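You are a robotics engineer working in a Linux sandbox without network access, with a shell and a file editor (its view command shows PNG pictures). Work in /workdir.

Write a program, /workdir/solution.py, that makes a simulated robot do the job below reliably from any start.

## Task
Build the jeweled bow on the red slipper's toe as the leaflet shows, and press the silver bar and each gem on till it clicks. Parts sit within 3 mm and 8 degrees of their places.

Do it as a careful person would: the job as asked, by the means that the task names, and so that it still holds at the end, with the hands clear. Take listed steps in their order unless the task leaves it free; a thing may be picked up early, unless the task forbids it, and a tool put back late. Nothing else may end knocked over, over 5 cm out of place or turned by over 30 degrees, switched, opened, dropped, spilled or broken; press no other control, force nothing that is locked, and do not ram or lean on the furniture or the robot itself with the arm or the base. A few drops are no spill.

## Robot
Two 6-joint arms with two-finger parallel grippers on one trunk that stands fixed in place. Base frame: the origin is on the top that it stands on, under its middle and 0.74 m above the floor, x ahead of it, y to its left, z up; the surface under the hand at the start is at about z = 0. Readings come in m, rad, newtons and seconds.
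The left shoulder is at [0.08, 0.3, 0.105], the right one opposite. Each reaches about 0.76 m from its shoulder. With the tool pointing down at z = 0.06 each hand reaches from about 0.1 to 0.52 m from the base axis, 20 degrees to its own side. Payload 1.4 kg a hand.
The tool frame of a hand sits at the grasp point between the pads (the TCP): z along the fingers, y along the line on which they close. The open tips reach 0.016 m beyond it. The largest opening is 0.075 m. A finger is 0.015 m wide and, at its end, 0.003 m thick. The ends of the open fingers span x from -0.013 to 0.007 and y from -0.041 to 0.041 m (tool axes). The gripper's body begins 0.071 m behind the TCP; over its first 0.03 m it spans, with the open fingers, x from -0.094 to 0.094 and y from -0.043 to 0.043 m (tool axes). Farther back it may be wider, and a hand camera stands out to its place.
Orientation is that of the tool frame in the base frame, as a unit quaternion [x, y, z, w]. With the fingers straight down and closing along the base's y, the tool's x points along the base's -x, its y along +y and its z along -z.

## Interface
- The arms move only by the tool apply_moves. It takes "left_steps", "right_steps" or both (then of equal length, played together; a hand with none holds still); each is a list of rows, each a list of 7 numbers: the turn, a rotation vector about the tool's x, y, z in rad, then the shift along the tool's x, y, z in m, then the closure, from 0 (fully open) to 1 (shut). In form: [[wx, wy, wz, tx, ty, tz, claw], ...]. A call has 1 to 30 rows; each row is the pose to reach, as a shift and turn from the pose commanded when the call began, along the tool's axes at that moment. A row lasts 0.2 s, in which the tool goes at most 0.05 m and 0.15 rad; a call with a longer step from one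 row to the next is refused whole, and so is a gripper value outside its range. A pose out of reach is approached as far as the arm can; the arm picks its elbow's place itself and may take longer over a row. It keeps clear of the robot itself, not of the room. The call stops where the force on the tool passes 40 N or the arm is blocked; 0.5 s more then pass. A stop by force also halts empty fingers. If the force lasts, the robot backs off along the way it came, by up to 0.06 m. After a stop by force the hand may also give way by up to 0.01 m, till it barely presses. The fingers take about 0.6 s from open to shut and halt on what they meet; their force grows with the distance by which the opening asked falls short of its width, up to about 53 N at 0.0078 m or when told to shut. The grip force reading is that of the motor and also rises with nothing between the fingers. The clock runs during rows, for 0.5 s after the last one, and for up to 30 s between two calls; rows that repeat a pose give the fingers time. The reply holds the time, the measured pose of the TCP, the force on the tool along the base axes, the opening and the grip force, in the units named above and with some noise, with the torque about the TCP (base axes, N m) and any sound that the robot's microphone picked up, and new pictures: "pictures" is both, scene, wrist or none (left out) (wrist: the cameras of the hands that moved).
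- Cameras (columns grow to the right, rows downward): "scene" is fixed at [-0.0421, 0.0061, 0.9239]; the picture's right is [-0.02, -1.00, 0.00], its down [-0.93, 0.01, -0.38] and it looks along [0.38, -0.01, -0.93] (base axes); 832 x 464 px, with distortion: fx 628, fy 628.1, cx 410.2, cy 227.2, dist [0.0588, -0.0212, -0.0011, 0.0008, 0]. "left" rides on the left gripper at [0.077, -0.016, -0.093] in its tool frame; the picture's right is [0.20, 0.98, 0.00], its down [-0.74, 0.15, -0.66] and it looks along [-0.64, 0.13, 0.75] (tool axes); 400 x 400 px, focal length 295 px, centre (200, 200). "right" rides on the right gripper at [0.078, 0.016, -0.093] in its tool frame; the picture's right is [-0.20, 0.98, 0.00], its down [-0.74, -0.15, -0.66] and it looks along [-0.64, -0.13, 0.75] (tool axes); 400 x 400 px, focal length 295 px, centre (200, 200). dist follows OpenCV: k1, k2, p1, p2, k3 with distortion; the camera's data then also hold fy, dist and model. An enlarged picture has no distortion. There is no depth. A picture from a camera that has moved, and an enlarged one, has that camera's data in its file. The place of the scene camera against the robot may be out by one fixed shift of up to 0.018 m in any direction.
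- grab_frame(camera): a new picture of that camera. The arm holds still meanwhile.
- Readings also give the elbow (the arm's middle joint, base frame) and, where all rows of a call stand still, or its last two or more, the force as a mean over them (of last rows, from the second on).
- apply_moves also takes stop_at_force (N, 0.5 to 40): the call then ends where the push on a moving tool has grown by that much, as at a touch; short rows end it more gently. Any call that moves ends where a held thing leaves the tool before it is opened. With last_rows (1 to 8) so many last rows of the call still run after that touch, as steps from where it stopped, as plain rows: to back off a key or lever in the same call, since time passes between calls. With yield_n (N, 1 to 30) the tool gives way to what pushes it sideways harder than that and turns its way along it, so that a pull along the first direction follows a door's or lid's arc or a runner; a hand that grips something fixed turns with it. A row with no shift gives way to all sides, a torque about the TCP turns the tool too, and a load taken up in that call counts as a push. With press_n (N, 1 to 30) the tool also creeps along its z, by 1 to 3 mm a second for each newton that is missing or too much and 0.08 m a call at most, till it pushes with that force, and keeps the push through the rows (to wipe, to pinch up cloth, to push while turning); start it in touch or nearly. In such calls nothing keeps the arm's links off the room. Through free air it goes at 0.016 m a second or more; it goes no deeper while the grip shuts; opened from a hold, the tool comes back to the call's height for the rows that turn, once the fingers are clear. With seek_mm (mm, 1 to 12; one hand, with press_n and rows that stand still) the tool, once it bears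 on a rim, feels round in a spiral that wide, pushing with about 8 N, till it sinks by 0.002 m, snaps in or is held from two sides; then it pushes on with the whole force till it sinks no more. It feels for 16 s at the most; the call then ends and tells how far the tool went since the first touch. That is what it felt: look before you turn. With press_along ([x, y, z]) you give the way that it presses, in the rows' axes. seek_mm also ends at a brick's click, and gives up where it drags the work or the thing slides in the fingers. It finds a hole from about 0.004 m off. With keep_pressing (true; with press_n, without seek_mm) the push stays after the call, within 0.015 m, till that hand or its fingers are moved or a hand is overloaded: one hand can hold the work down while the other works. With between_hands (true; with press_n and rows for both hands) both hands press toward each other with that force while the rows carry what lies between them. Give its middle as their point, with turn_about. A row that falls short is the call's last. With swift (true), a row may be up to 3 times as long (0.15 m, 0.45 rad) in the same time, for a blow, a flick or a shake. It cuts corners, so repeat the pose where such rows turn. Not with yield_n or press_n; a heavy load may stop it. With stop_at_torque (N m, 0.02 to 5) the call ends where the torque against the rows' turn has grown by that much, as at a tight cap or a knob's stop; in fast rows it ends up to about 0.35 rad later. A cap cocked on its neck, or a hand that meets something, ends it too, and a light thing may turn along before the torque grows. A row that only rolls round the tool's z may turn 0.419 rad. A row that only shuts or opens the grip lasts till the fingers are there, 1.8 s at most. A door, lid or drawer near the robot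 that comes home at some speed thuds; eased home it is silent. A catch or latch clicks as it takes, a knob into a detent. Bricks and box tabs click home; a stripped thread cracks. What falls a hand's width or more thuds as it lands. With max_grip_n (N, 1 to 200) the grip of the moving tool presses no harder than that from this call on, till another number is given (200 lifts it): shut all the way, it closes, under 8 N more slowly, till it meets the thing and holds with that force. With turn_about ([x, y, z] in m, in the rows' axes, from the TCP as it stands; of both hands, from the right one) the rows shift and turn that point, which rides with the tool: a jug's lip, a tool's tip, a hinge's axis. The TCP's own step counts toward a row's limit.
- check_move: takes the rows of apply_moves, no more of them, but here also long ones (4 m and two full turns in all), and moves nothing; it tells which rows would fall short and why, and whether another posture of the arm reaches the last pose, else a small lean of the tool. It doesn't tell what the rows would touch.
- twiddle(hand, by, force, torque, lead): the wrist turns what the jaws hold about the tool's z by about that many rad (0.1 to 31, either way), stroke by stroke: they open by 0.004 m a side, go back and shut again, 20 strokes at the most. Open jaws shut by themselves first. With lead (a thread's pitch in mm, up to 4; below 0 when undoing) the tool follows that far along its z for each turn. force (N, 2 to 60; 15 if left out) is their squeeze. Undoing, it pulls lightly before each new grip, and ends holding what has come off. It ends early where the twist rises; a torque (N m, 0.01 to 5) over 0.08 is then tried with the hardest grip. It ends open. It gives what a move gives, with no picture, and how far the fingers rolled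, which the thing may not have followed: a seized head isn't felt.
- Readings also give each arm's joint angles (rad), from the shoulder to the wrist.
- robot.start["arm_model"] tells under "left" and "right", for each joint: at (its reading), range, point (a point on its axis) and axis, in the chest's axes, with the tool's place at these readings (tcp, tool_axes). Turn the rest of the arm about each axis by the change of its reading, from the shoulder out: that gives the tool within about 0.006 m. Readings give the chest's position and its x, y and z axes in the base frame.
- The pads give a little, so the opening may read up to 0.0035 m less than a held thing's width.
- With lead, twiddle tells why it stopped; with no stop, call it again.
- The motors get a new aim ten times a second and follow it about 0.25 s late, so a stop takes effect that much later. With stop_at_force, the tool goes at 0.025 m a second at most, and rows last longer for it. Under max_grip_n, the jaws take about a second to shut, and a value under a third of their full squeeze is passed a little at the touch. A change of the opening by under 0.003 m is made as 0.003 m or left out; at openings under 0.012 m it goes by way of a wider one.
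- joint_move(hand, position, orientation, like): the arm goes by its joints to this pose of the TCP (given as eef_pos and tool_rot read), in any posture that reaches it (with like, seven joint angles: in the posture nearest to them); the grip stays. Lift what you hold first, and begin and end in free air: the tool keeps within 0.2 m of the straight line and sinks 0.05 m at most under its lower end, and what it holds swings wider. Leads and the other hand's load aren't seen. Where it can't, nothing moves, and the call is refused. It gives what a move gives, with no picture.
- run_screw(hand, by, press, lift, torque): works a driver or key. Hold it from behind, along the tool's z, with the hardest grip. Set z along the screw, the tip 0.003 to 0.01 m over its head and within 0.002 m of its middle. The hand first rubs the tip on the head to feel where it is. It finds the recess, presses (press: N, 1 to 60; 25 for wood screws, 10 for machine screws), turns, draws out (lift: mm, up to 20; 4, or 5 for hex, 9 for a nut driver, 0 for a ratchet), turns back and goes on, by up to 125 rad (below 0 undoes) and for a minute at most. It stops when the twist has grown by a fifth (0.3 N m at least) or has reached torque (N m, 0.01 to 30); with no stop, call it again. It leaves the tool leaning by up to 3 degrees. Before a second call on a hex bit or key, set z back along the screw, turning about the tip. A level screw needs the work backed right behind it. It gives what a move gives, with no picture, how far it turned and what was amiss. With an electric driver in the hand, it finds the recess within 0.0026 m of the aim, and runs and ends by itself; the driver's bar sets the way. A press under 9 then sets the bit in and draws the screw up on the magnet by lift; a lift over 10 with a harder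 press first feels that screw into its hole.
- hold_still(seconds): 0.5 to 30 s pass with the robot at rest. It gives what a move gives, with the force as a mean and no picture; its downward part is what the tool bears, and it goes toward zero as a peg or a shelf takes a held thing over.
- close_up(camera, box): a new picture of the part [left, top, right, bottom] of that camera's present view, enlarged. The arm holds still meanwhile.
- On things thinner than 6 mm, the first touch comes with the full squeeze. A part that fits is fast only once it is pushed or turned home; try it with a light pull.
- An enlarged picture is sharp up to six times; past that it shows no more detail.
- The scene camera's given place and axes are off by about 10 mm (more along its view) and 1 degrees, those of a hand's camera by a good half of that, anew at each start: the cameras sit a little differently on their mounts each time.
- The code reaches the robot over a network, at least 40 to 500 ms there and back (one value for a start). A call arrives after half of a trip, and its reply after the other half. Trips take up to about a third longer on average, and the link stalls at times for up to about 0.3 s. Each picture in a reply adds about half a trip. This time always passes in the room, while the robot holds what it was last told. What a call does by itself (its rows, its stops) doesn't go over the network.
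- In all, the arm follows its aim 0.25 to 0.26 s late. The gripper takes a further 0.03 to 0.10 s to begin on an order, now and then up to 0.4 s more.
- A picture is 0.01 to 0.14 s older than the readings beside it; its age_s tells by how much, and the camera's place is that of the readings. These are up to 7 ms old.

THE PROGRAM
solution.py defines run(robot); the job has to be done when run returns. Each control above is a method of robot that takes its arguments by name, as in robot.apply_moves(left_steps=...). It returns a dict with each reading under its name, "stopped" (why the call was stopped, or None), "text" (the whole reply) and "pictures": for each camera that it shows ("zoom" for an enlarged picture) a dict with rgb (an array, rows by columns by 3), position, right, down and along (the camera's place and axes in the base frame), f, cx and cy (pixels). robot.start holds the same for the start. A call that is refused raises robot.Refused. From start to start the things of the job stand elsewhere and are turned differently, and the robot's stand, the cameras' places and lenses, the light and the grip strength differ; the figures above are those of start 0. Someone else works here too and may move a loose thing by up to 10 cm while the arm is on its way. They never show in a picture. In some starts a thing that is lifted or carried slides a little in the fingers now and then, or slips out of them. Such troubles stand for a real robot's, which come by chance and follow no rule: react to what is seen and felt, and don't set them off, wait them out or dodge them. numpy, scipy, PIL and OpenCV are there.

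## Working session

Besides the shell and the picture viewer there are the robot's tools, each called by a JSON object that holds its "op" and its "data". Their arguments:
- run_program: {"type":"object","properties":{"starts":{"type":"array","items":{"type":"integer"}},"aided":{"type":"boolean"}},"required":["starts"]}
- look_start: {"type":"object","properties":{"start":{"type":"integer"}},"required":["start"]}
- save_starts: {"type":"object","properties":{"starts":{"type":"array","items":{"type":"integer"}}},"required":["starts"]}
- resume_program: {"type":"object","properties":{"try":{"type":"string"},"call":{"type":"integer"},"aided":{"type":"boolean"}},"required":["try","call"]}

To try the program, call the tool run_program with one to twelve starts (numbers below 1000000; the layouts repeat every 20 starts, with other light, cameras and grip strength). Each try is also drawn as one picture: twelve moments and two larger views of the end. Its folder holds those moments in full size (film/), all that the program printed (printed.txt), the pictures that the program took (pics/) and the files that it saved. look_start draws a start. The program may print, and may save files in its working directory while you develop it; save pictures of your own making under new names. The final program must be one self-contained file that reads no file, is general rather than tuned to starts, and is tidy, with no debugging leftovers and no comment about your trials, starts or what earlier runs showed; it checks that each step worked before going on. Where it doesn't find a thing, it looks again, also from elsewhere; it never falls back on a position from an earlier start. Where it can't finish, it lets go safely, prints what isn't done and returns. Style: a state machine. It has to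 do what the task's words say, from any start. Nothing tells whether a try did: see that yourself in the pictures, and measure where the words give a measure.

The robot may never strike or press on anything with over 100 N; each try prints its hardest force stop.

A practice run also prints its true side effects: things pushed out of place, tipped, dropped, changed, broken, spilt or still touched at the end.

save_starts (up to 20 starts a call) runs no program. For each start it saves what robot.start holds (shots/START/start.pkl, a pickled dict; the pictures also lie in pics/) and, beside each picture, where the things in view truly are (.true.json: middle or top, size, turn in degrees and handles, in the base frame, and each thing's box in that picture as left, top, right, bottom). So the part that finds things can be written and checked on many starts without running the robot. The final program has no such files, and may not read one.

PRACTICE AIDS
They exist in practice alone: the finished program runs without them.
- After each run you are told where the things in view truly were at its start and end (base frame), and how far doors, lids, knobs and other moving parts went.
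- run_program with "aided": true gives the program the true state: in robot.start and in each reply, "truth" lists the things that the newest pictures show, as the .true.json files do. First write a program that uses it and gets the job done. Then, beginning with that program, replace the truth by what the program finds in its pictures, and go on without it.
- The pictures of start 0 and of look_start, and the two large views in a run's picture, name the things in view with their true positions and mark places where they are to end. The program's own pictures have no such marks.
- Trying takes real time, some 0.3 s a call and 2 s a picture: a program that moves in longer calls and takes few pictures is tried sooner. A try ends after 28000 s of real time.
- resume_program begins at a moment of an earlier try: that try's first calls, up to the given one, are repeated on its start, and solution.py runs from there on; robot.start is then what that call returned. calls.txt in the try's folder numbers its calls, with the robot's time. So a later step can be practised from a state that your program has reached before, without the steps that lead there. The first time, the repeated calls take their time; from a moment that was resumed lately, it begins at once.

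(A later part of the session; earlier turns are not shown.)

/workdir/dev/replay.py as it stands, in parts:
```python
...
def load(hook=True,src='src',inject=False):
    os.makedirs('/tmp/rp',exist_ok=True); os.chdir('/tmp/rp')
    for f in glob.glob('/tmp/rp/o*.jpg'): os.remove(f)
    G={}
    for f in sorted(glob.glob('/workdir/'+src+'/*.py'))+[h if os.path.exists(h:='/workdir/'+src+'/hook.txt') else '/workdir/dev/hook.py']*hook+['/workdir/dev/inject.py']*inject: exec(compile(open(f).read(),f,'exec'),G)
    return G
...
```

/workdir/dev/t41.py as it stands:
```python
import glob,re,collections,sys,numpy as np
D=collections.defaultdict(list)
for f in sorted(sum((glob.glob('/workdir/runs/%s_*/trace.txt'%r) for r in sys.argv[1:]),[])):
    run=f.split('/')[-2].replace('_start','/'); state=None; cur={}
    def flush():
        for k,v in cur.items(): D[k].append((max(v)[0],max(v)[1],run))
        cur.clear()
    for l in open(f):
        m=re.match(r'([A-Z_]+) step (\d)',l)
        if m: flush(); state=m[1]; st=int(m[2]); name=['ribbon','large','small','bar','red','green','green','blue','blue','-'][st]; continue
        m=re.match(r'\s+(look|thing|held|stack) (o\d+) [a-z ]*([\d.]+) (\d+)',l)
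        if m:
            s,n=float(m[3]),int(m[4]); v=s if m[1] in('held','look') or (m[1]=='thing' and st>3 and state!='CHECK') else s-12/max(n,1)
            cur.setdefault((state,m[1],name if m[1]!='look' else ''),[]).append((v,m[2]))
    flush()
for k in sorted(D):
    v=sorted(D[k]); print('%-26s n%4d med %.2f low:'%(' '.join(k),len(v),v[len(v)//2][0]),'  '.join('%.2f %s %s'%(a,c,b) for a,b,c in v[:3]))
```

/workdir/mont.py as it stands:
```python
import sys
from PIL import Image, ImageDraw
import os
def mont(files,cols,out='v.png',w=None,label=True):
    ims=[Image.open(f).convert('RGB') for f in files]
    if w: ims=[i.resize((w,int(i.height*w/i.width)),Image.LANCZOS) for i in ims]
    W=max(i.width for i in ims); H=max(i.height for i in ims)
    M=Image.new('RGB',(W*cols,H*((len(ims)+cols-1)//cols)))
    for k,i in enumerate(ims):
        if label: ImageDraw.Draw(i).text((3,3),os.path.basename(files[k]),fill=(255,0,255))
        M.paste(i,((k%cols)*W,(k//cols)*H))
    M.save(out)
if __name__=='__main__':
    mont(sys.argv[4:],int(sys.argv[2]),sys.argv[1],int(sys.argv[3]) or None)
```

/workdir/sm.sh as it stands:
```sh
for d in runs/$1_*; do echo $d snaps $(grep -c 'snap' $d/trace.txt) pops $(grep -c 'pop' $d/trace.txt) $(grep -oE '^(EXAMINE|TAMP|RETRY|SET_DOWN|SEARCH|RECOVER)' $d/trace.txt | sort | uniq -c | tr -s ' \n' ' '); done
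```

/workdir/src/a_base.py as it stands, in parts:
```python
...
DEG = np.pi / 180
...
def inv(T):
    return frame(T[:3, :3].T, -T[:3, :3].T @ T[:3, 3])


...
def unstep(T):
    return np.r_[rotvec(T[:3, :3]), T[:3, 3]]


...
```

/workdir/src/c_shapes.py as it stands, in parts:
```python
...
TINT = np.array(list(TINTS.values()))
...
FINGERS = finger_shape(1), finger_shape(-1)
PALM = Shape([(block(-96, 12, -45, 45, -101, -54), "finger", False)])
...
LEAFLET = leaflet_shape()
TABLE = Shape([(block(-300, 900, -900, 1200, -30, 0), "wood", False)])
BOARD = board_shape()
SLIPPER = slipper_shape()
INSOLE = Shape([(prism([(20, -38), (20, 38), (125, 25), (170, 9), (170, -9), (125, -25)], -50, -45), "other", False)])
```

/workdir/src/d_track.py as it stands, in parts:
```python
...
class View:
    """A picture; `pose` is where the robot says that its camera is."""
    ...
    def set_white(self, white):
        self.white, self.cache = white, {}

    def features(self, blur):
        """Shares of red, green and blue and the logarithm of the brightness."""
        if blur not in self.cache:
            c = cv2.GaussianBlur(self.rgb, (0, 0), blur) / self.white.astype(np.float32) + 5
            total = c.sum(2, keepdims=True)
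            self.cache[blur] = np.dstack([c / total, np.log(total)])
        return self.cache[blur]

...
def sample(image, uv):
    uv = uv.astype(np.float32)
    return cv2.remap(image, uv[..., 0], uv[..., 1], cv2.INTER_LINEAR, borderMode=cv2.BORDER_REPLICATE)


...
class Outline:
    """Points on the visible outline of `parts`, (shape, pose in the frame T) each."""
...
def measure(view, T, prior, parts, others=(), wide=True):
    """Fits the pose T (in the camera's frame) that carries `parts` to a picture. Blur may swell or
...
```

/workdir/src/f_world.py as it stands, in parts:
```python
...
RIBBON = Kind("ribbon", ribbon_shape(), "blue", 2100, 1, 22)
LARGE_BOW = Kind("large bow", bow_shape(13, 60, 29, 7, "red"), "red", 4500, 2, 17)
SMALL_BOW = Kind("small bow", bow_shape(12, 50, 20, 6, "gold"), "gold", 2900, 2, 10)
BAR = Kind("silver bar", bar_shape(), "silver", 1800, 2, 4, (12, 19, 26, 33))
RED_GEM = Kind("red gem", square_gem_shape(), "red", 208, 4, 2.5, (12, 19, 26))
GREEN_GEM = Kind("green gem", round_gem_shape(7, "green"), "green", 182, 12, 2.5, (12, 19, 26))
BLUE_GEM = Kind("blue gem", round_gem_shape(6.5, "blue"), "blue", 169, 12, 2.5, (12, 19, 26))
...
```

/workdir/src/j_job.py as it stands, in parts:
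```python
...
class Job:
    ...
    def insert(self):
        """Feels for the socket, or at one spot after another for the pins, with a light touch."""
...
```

```bash
cd /workdir && cp -r src keep/src_044 && sh sm.sh 044; grep -h -B1 -A3 '!!' runs/044_*/trace.txt | cut -c1-170 | head -60; cat runs/044_*/printed.txt; grep -A14 "CHECK step 2" runs/044_start2003/trace.txt | cut -c1-150; python3 dev/t41.py 044 | cut -c1-150 | awk '{print}' | grep -E "stack|held|look"
```

```text
runs/044_start2001 snaps 6 pops 0 3 SET_DOWN
runs/044_start2003 snaps 6 pops 0 1 EXAMINE 1 TAMP
runs/044_start2006 snaps 6 pops 0 1 SET_DOWN
runs/044_start2007 snaps 6 pops 0 16 SEARCH 3 SET_DOWN
runs/044_start2009 snaps 6 pops 0 3 SEARCH
runs/044_start2014 snaps 7 pops 1 1 EXAMINE 1 TAMP
runs/044_start2017 snaps 6 pops 0 1 SET_DOWN
runs/044_start2018 snaps 6 pops 0
runs/044_start2019 snaps 6 pops 0 1 EXAMINE 11 SEARCH 1 TAMP
runs/044_start2020 snaps 6 pops 0
runs/044_start2023 snaps 6 pops 0 2 SEARCH
runs/044_start2028 snaps 7 pops 1 1 EXAMINE 2 SET_DOWN 1 TAMP
CHECK step 2 #61 t 149
   settle #62 l to [-63.05  -1.34 122.02] off [-1.29 -0.34 -1.55 -0.17  0.19 -0.19] F [-1.4 -0.2 -1.6] w 60.0 
   look o022 left 1.00 96 moved [-0.17  0.15  0.14 -0.    0.02 -0.07] 
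   stack o023 0.57 107 plate [-62.     0.84   0.09]
   stack o024 0.43 90 plate [-61.9    0.05   0.09]
   stack o025 0.43 89 plate [-61.87   0.03   0.11]
   travel #64 l to [-55.87  11.1  117.65] off [-2.84 -0.3  -0.44 -0.32  0.44  0.69] F [-2.6  0.3 -0.8] w 49.9 
   look o026 left 0.96 132 moved [ 0.05 -0.09 -0.83  0.05  0.04  0.01] 
   stack o027 0.75 179 plate [-62.09  -0.01  -0.31]
THINK step 3 #65 t 155
   plan left cost 0.9 tool x [-1.  0.  0.] z [ 0.  0. -1.] open 30 seat x [-0.01 -1.    0.  ] 0.2s
APPROACH step 3 #65 t 155
   travel #66 l to [-50.  220.   67.7] off [ 2.17  0.64  5.79  0.4  -0.7   0.23] F [-0.1  0.1  1.6] w 29.9 
   look o028 left 1.00 110 moved [-0.    0.38  0.76  0.02  0.02 -0.01] 
   thing o029 silver bar 0.80 199 moved [ 0.46  0.32  0.    0.   -0.03 -0.27] at [-49.54 220.32  24.  ] tilt 0 yaw 90
ALIGN held bar             n  12 med 0.92 low: 0.76 044/2003 o031  0.84 044/2006 o029  0.86 044/2018 o026
ALIGN held blue            n  24 med 0.84 low: 0.62 044/2017 o059  0.63 044/2014 o064  0.66 044/2009 o058
ALIGN held green           n  24 med 0.71 low: 0.62 044/2003 o047  0.63 044/2006 o043  0.64 044/2014 o040
ALIGN held large           n  12 med 0.88 low: 0.77 044/2007 o014  0.79 044/2017 o014  0.84 044/2003 o014
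ALIGN held red             n  12 med 0.90 low: 0.80 044/2028 o048  0.87 044/2001 o033  0.87 044/2020 o035
ALIGN held ribbon          n  12 med 0.87 low: 0.82 044/2017 o008  0.83 044/2018 o008  0.84 044/2009 o008
ALIGN held small           n  12 med 0.84 low: 0.46 044/2014 o021  0.50 044/2003 o020  0.58 044/2009 o020
ALIGN look                 n 108 med 0.97 low: 0.71 044/2007 o013  0.77 044/2028 o013  0.79 044/2003 o013
ALIGN stack bar            n  12 med 0.71 low: 0.33 044/2003 o032  0.64 044/2009 o028  0.64 044/2017 o028
ALIGN stack blue           n  24 med 0.70 low: 0.53 044/2009 o068  0.58 044/2003 o072  0.59 044/2028 o071
ALIGN stack green          n  24 med 0.75 low: 0.60 044/2007 o063  0.62 044/2003 o049  0.63 044/2014 o042
ALIGN stack red            n  12 med 0.86 low: 0.73 044/2028 o049  0.74 044/2018 o034  0.79 044/2019 o044
APPROACH look              n 119 med 0.99 low: 0.87 044/2009 o033  0.89 044/2018 o055  0.90 044/2014 o005
CHECK look                 n  40 med 0.97 low: 0.88 044/2009 o009  0.88 044/2017 o015  0.90 044/2023 o021
CHECK stack blue           n   1 med 0.70 low: 0.70 044/2028 o086
CHECK stack green          n   3 med 0.72 low: 0.62 044/2014 o048  0.72 044/2003 o055  0.83 044/2019 o065
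CHECK stack large          n  12 med 0.88 low: 0.63 044/2003 o016  0.85 044/2009 o016  0.85 044/2014 o016
CHECK stack ribbon         n  12 med 0.80 low: 0.69 044/2018 o010  0.75 044/2003 o010  0.76 044/2006 o010
CHECK stack small          n  12 med 0.86 low: 0.59 044/2028 o025  0.67 044/2017 o023  0.68 044/2003 o027
EXAMINE look               n   4 med 0.99 low: 0.92 044/2014 o043  0.98 044/2019 o062  0.99 044/2028 o083
EXAMINE stack blue         n   1 med 0.72 low: 0.72 044/2028 o084
EXAMINE stack green        n   3 med 0.52 low: 0.50 044/2003 o051  0.52 044/2014 o044  0.83 044/2019 o063
INSPECT look               n  12 med 1.00 low: 0.97 044/2014 o001  0.97 044/2003 o003  0.98 044/2009 o003
INSPECT stack ribbon       n  12 med 0.88 low: 0.75 044/2020 o004  0.79 044/2003 o004  0.81 044/2023 o004
LOCATE look                n  73 med 0.98 low: 0.87 044/2017 o053  0.92 044/2023 o051  0.93 044/2020 o030
REVIEW look                n  12 med 0.99 low: 0.86 044/2028 o089  0.87 044/2003 o082  0.97 044/2006 o074
SEARCH look                n  27 med 1.00 low: 0.94 044/2007 o048  0.95 044/2009 o030  0.95 044/2007 o042
SET_DOWN held blue         n   7 med 0.93 low: 0.87 044/2001 o057  0.87 044/2006 o066  0.89 044/2007 o089
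SET_DOWN held green        n   1 med 0.85 low: 0.85 044/2007 o074
SET_DOWN held red          n   2 med 0.96 low: 0.95 044/2028 o042  0.96 044/2028 o036
SET_DOWN look              n  10 med 0.99 low: 0.94 044/2007 o073  0.96 044/2001 o056  0.96 044/2001 o062
TAMP look                  n   4 med 0.99 low: 0.98 044/2014 o050  0.99 044/2019 o067  0.99 044/2028 o088
THINK look                 n   2 med 1.00 low: 0.99 044/2006 o019  1.00 044/2020 o018
```

```bash
cd /workdir && cat dev/lib.py | head -40; sed -n 60,150p src/c_shapes.py; R=runs/044_start; python3 mont.py v.png 3 520 ${R}2003/o032_stack.jpg ${R}2014/o021_held.jpg ${R}2003/o051_stack.jpg ${R}2009/o068_stack.jpg ${R}2028/o025_stack.jpg ${R}2003/o016_stack.jpg
```

```text
import glob,sys,json,pickle,os
for _f in sorted(glob.glob('/workdir/src/*.py')): exec(compile(open(_f).read(),_f,'exec'))
np.set_printoptions(precision=4,suppress=True,linewidth=200)
def load_start(s): return pickle.load(open(f'/workdir/shots/{s}/start.pkl','rb'))
from PIL import Image
def load_view(path):
    j=json.load(open(path.replace('.png','.json'))); j['rgb']=np.array(Image.open(path).convert('RGB')); return View(j)
def draw(view,lines=(),scale=2,extra=()):
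    im=cv2.resize(np.clip(view.rgb,0,255).astype(np.uint8),None,fx=scale,fy=scale,interpolation=cv2.INTER_CUBIC)
    for l in lines:
        if l.view is not view: continue
        good=getattr(l,'good',np.ones(len(l.u),bool))
        u=l.u if not hasattr(l,'miss') else l.edge-l.n*l.miss[:,None]
        for p,g in zip(u,good): cv2.circle(im,tuple(np.round((p+.5)*scale-.5).astype(int)),1,(0,255,0) if g else (255,0,255),-1)
    for p in extra: cv2.circle(im,tuple(np.round((np.array(p)+.5)*scale-.5).astype(int)),2,(0,255,255),-1)
    return im
def sheet(ims,cols,out='v.png',labels=None):
    H=max(i.shape[0] for i in ims); W=max(i.shape[1] for i in ims)
    M=np.zeros((H*((len(ims)+cols-1)//cols),W*cols,3),np.uint8)
    for k,i in enumerate(ims):
        i=np.ascontiguousarray(i)
        if labels: cv2.putText(i,str(labels[k]),(3,14),0,.5,(255,0,255),1)
        M[(k//cols)*H:(k//cols)*H+i.shape[0],(k%cols)*W:(k%cols)*W+i.shape[1]]=i
    Image.fromarray(M).save(out)
def wire(im,view,shape,T,scale=2,col=(0,255,255)):
    for X in shape.corners:
        h=ConvexHull(X); C=carry(T,X)
        if C[:,2].min()<0.01: continue
        uv=(view.project(C)+.5)*scale-.5; eye=inv(T)[:3,3]
        fr=h.equations[:,:3]@eye+h.equations[:,3]>0
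        for i,o in enumerate(h.neighbors):
            for c,j in enumerate(o):
                if j>i and (fr[i] or fr[j]) and h.equations[i,:3]@h.equations[j,:3]<.9999:
                    a,b=uv[np.delete(h.simplices[i],c)]
                    cv2.line(im,tuple((a*16).astype(int)),tuple((b*16).astype(int)),col,1,cv2.LINE_AA,4)
    return im
        return enter.min(1), self.paint[enter.argmin(1)]

    def distance(self, X):
        """A lower bound on how far each point is from the shape; negative inside."""
        out = np.maximum(self.low - X, X - self.high).max(1)
        near = out < 0.07
        gaps = X[near] @ self.planes[:, :3].T + self.planes[:, 3]
        out[near] = np.maximum(out[near], np.maximum.reduceat(gaps, self.first, axis=1).min(1))
        return out


def prism(outline, low, high):
    return [(x, y, z) for x, y in outline for z in (low, high)]


def block(x0, x1, y0, y1, z0, z1):
    return prism([(x0, y0), (x1, y0), (x1, y1), (x0, y1)], z0, z1)


def ring(x, y, radius, z, sides=20):
    a = np.arange(sides) * 2 * np.pi / sides
    return [(x + radius * c, y + radius * s, z) for c, s in zip(np.cos(a), np.sin(a))]


def mirrored(points):
    return [(p[0], -p[1], *p[2:]) for p in points]


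def rounded(outline, radii):
    """A convex outline with its corners rounded."""
    P, out = np.array(outline, float), []
    for before, p, after, r in zip(np.roll(P, 1, 0), P, np.roll(P, -1, 0), radii):
        u, v = unit(before - p), unit(after - p)
        centre = p + unit(u + v) * r / np.sqrt((1 - u @ v) / 2)
        a, b = (p + w * ((centre - p) @ w) - centre for w in (u, v))
        out += [centre + r * unit(a + s * (b - a)) for s in np.linspace(0, 1, 5)] if r else [p]
    return out


def bow_shape(waist, length, width, thickness, paint):
    wing = prism(rounded([(waist, 17), (width, length), (-width, length), (-waist, 17)], [0, 4, 4, 0]),
                 0, thickness)
    return Shape([(block(-waist, waist, -17, 17, 0, thickness), paint), (wing, paint), (mirrored(wing), paint)],
                 glossy=True)


def ribbon_shape():
    halves = [prism(o, 0, 5) for o in ([(-4, 0), (-4, 17), (-44, 40), (-41, 27), (-12, 2)],
                                       [(-4, 0), (-4, 5), (-41, 27), (-52, 20), (-12, 0)])]
    pieces = [block(-4, 12, -17, 17, 0, 5)] + halves + [mirrored(h) for h in halves]
    return Shape([(p, "blue") for p in pieces], glossy=True)


def bar_shape():
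    """Its sides mirror what lies under it, so they are drawn in under its upper rim."""
    rim = prism(rounded([(10, 45.7), (-10, 45.7), (-10, -45.7), (10, -45.7)], [4] * 4), 4.3, 5.3)
    pieces = [rim + block(-5, 5, -39, 39, 0, 0), block(-9.6, 9.6, -9.6, 9.6, 5.3, 8)]
    for y, r in ((19.4, 8.6), (37.2, 8.1)):
        pieces += [ring(0, s * y, r, 5.3) + ring(0, s * y, r, 8) for s in (1, -1)]
    return Shape([(p, "silver") for p in pieces])


def round_gem_shape(r, paint):
    levels = [(r - 1.3, 0), (r, 1.3), (r, 8.5), (0.82 * r, 10.9), (0.5 * r, 12.5)]
    return Shape([(sum((ring(0, 0, a, z, 12) for a, z in levels), []), paint)], glossy=True)


def square_gem_shape():
    levels = [(6.7, 0), (8, 1.3), (8, 8.5), (6.6, 10.9), (4, 12.5)]
    return Shape([(sum((block(-a, a, -a, a, z, z) for a, z in levels), []), "red")], glossy=True)


def holder_pieces():
    """The blocks around the slipper and the rails on which the flat parts lie."""
    blocks = [block(-61.8, -32.2, 44.8, 54.4, 12, 27.9), block(45.5, 84.8, 33.7, 43.4, 12, 27.9)]
    rails = [block(x0, x1, y - 3, y + 3, 12, 20) for x0, x1, y in (
        (-85, -33, 103), (-85, -33, 147), (53, 77, 160), (53, 77, 220), (63, 87, -160), (63, 87, -220))]
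    rails += [block(x - 3, x + 3, y0, y1, 12, 20) for x, y0, y1 in ((-20, 213, 227), (-80, 213, 227), (-37, 113, 137))]
    return [(b, "wood") for b in blocks + [mirrored(b) for b in blocks]] + [(r, "wood", False) for r in rails]


def board_shape():
    return Shape([(block(-119.75, 119.75, -279.75, 279.75, 11.2, 11.6), "board"),
                  (block(-119.75, 119.75, -279.75, 279.75, 0, 11.2), "wood", False),
                  (block(-104.7, 4.7, -254.7, -95.3, 14.7, 14.9), "pad"),
                  (block(-104.5, 4.5, -254.5, -95.5, 11.6, 14.7), "board", False)] + holder_pieces())


def slipper_shape():
    """In the frame of the plate's top, midway between the pins."""
    def vamp(x, half, top):
```

View /workdir/v.png

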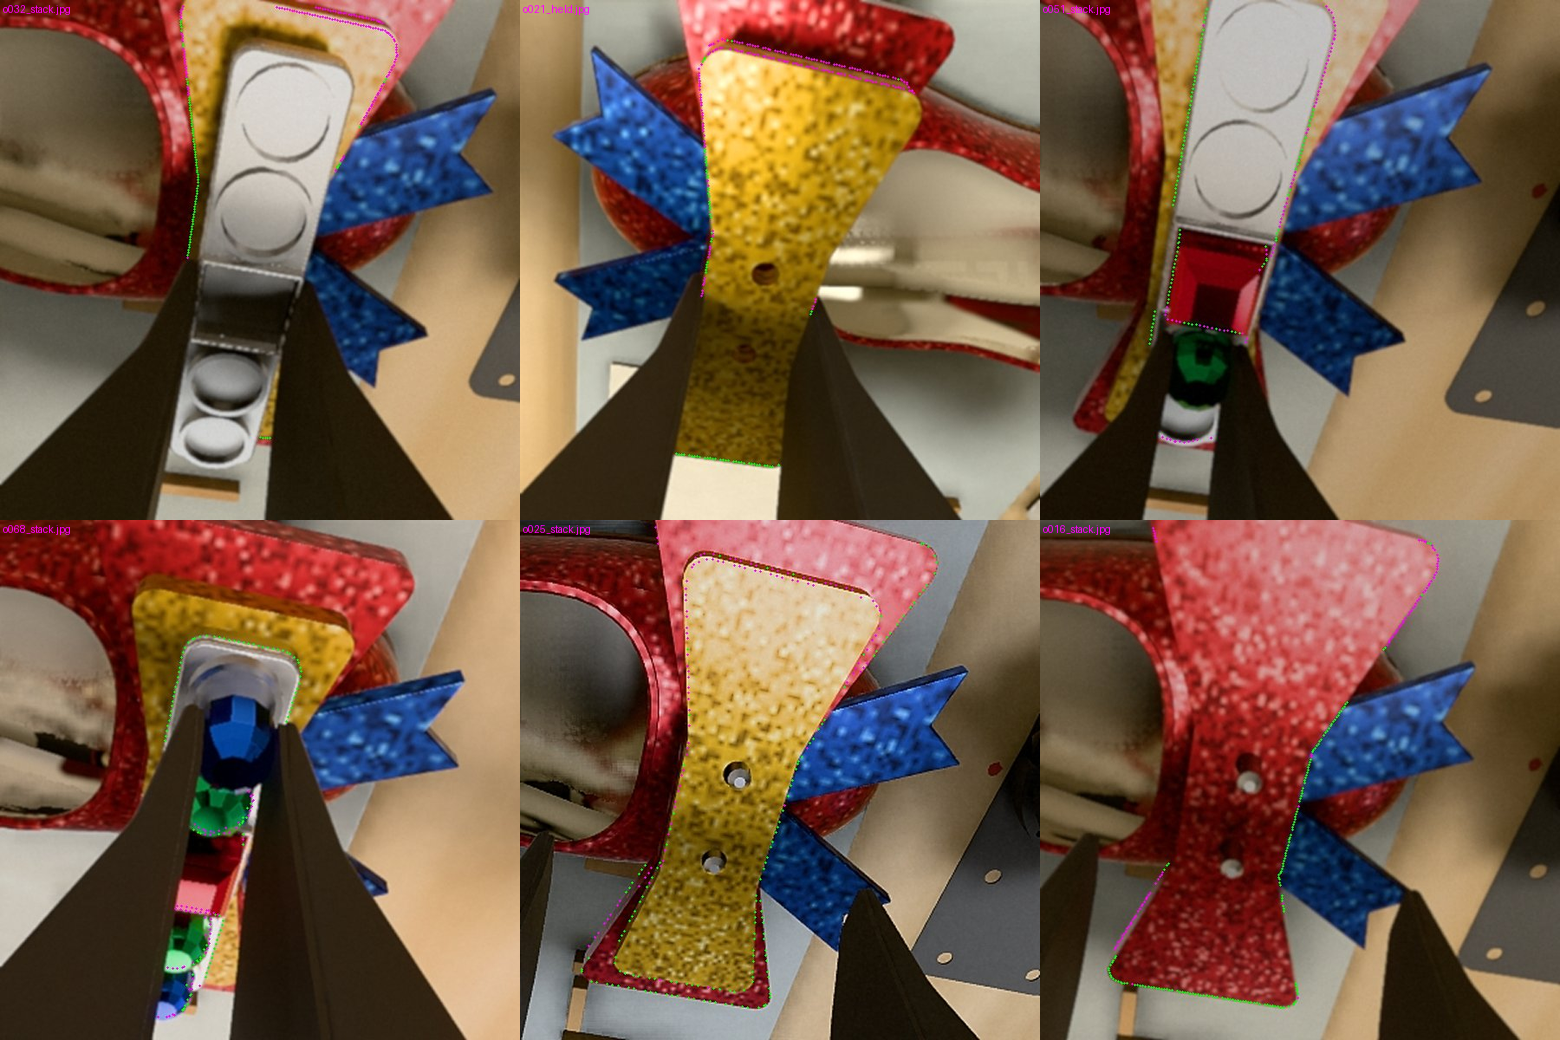

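```bash
cd /workdir && cat > dev/t48.py <<'E'
import sys; sys.path.insert(0,'/workdir/dev')
from lib import *
import re,collections,inspect
SH=dict(INSOLE=INSOLE,BOARD=BOARD,TABLE=TABLE,SLIPPER=SLIPPER,LEAFLET=LEAFLET,PALM=PALM,F0=FINGERS[0],F1=FINGERS[1],RIBBON=RIBBON.shape,LARGE_BOW=LARGE_BOW.shape,SMALL_BOW=SMALL_BOW.shape,BAR=BAR.shape,RED_GEM=RED_GEM.shape,GREEN_GEM=GREEN_GEM.shape,BLUE_GEM=BLUE_GEM.shape)
def mk(v):
    V=View.__new__(View); V.rgb=v['rgb'].astype(np.float32); V.f=v['f']; V.centre=v['centre']; V.size=np.array(V.rgb.shape[1::-1]); V.set_white(v['white']); return V
MODE=[0]
_lik=Outline.likeness
def likeness(self,jump):
    like=_lik(self,jump)
    if MODE[0] and jump.shape[1]!=900:
        beside=sample(self.view.features(2.0),self.u[:,None]+np.array([[-5],[5]])*self.n[:,None])[...,:3]-1/3
        hue=TINT[np.c_[self.inner,self.outer]]-1/3
        depth=np.sum(beside*hue,(1,2))/np.maximum(np.sum(hue*hue,(1,2)),1e-6)
        gain=np.where((self.weight[:,3]==0)&(depth>0.12),1/np.clip(depth/0.8,0.35,1),1)
        like=like*gain[:,None]
    return like
Outline.likeness=likeness
D=collections.defaultdict(list)
for f in sorted(sum((glob.glob('/workdir/runs/%s*/meas.pkl'%r) for r in sys.argv[1:]),[])):
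    M=pickle.load(open(f,'rb'))
    for k,m in M.items():
        if m['tag'] not in('stack','held'): continue
        V=mk(m['views'][0]); parts=[(SH[n],T) for n,T in m['parts']]; others=[(SH[n],T) for n,T in m['others']]
        r=[]
        for MODE[0] in (0,1):
            r.append(measure(V,m['T'],m['prior'],parts,others))
        d=unstep(inv(r[0].T)@r[1].T)
        D[m['tag'],m['parts'][0][0]].append((r[0].share,r[1].share,np.linalg.norm(d[3:])*1e3,np.linalg.norm(d[:3])/DEG,f.split('/')[-2][:3]+'/'+f.split('/')[-2][9:],k))
for k in sorted(D):
    v=sorted(D[k]); a=np.array([x[:4] for x in v])
    print(k,len(v),'med %.2f>%.2f'%tuple(np.median(a[:,:2],0)),'moved 95%% %.2f max %.2f'%(np.percentile(a[:,2],95),a[:,2].max()),' | '.join('%.2f>%.2f %.1fmm %.1f %s o%d'%x for x in v[:4]))
E
time python3 dev/t48.py 044
```

```text
('held', 'BAR') 12 med 0.92>0.92 moved 95% 0.06 max 0.12 0.76>0.76 0.1mm 0.2 044/2003 o31 | 0.84>0.84 0.0mm 0.0 044/2006 o29 | 0.86>0.86 0.0mm 0.0 044/2018 o26 | 0.90>0.91 0.0mm 0.0 044/2001 o26
('held', 'BLUE_GEM') 38 med 0.84>0.89 moved 95% 0.62 max 0.78 0.25>0.51 0.8mm 4.5 044/2009 o59 | 0.61>0.65 0.2mm 0.8 044/2014 o65 | 0.62>0.64 0.0mm 0.3 044/2017 o58 | 0.62>0.65 0.1mm 0.4 044/2017 o59
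('held', 'GREEN_GEM') 41 med 0.69>0.77 moved 95% 2.42 max 2.93 0.52>0.68 0.2mm 1.3 044/2003 o48 | 0.59>0.67 0.2mm 1.0 044/2006 o44 | 0.61>0.62 2.9mm 8.5 044/2014 o41 | 0.61>0.73 0.3mm 2.2 044/2023 o40
('held', 'LARGE_BOW') 13 med 0.88>0.89 moved 95% 0.28 max 0.45 0.74>0.74 0.0mm 0.0 044/2006 o14 | 0.77>0.84 0.4mm 0.5 044/2007 o14 | 0.79>0.81 0.0mm 0.1 044/2017 o14 | 0.84>0.88 0.0mm 0.1 044/2003 o14
('held', 'RED_GEM') 14 med 0.91>0.91 moved 95% 0.06 max 0.08 0.80>0.82 0.1mm 0.7 044/2028 o48 | 0.87>0.89 0.0mm 0.2 044/2001 o33 | 0.87>0.88 0.0mm 0.3 044/2020 o35 | 0.88>0.88 0.0mm 0.0 044/2003 o40
('held', 'RIBBON') 12 med 0.87>0.88 moved 95% 0.16 max 0.21 0.82>0.82 0.2mm 0.4 044/2017 o8 | 0.83>0.85 0.0mm 0.0 044/2018 o8 | 0.84>0.85 0.0mm 0.1 044/2009 o8 | 0.84>0.87 0.0mm 0.1 044/2014 o8
('held', 'SMALL_BOW') 17 med 0.74>0.74 moved 95% 0.48 max 0.96 0.45>0.47 0.4mm 0.5 044/2014 o20 | 0.46>0.53 0.1mm 0.2 044/2014 o21 | 0.48>0.55 0.2mm 0.2 044/2003 o21 | 0.50>0.56 0.2mm 0.4 044/2003 o20
('stack', 'BAR') 78 med 0.79>0.81 moved 95% 0.09 max 0.41 0.43>0.52 0.1mm 0.3 044/2014 o46 | 0.44>0.52 0.0mm 0.0 044/2028 o72 | 0.44>0.55 0.1mm 0.4 044/2014 o45 | 0.45>0.52 0.0mm 0.2 044/2003 o53
('stack', 'LARGE_BOW') 12 med 0.94>0.95 moved 95% 0.11 max 0.11 0.70>0.87 0.1mm 0.1 044/2003 o16 | 0.91>0.94 0.0mm 0.0 044/2009 o16 | 0.91>0.92 0.0mm 0.0 044/2014 o16 | 0.92>0.94 0.1mm 0.0 044/2023 o16
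('stack', 'RIBBON') 12 med 0.86>0.87 moved 95% 0.01 max 0.01 0.77>0.77 0.0mm 0.0 044/2018 o10 | 0.82>0.82 0.0mm 0.0 044/2003 o10 | 0.83>0.85 0.0mm 0.0 044/2006 o10 | 0.84>0.84 0.0mm 0.0 044/2017 o10
('stack', 'SLIPPER') 12 med 0.93>0.94 moved 95% 0.01 max 0.01 0.81>0.81 0.0mm 0.0 044/2020 o4 | 0.86>0.89 0.0mm 0.0 044/2003 o4 | 0.88>0.88 0.0mm 0.0 044/2018 o4 | 0.88>0.88 0.0mm 0.0 044/2023 o4
('stack', 'SMALL_BOW') 31 med 0.78>0.83 moved 95% 0.40 max 0.49 0.43>0.59 0.4mm 0.3 044/2003 o25 | 0.43>0.59 0.4mm 0.4 044/2003 o24 | 0.48>0.67 0.0mm 0.0 044/2003 o32 | 0.48>0.71 0.1mm 0.0 044/2003 o33
real	1m19.968s
user	2m36.327s
sys	0m1.275s
```

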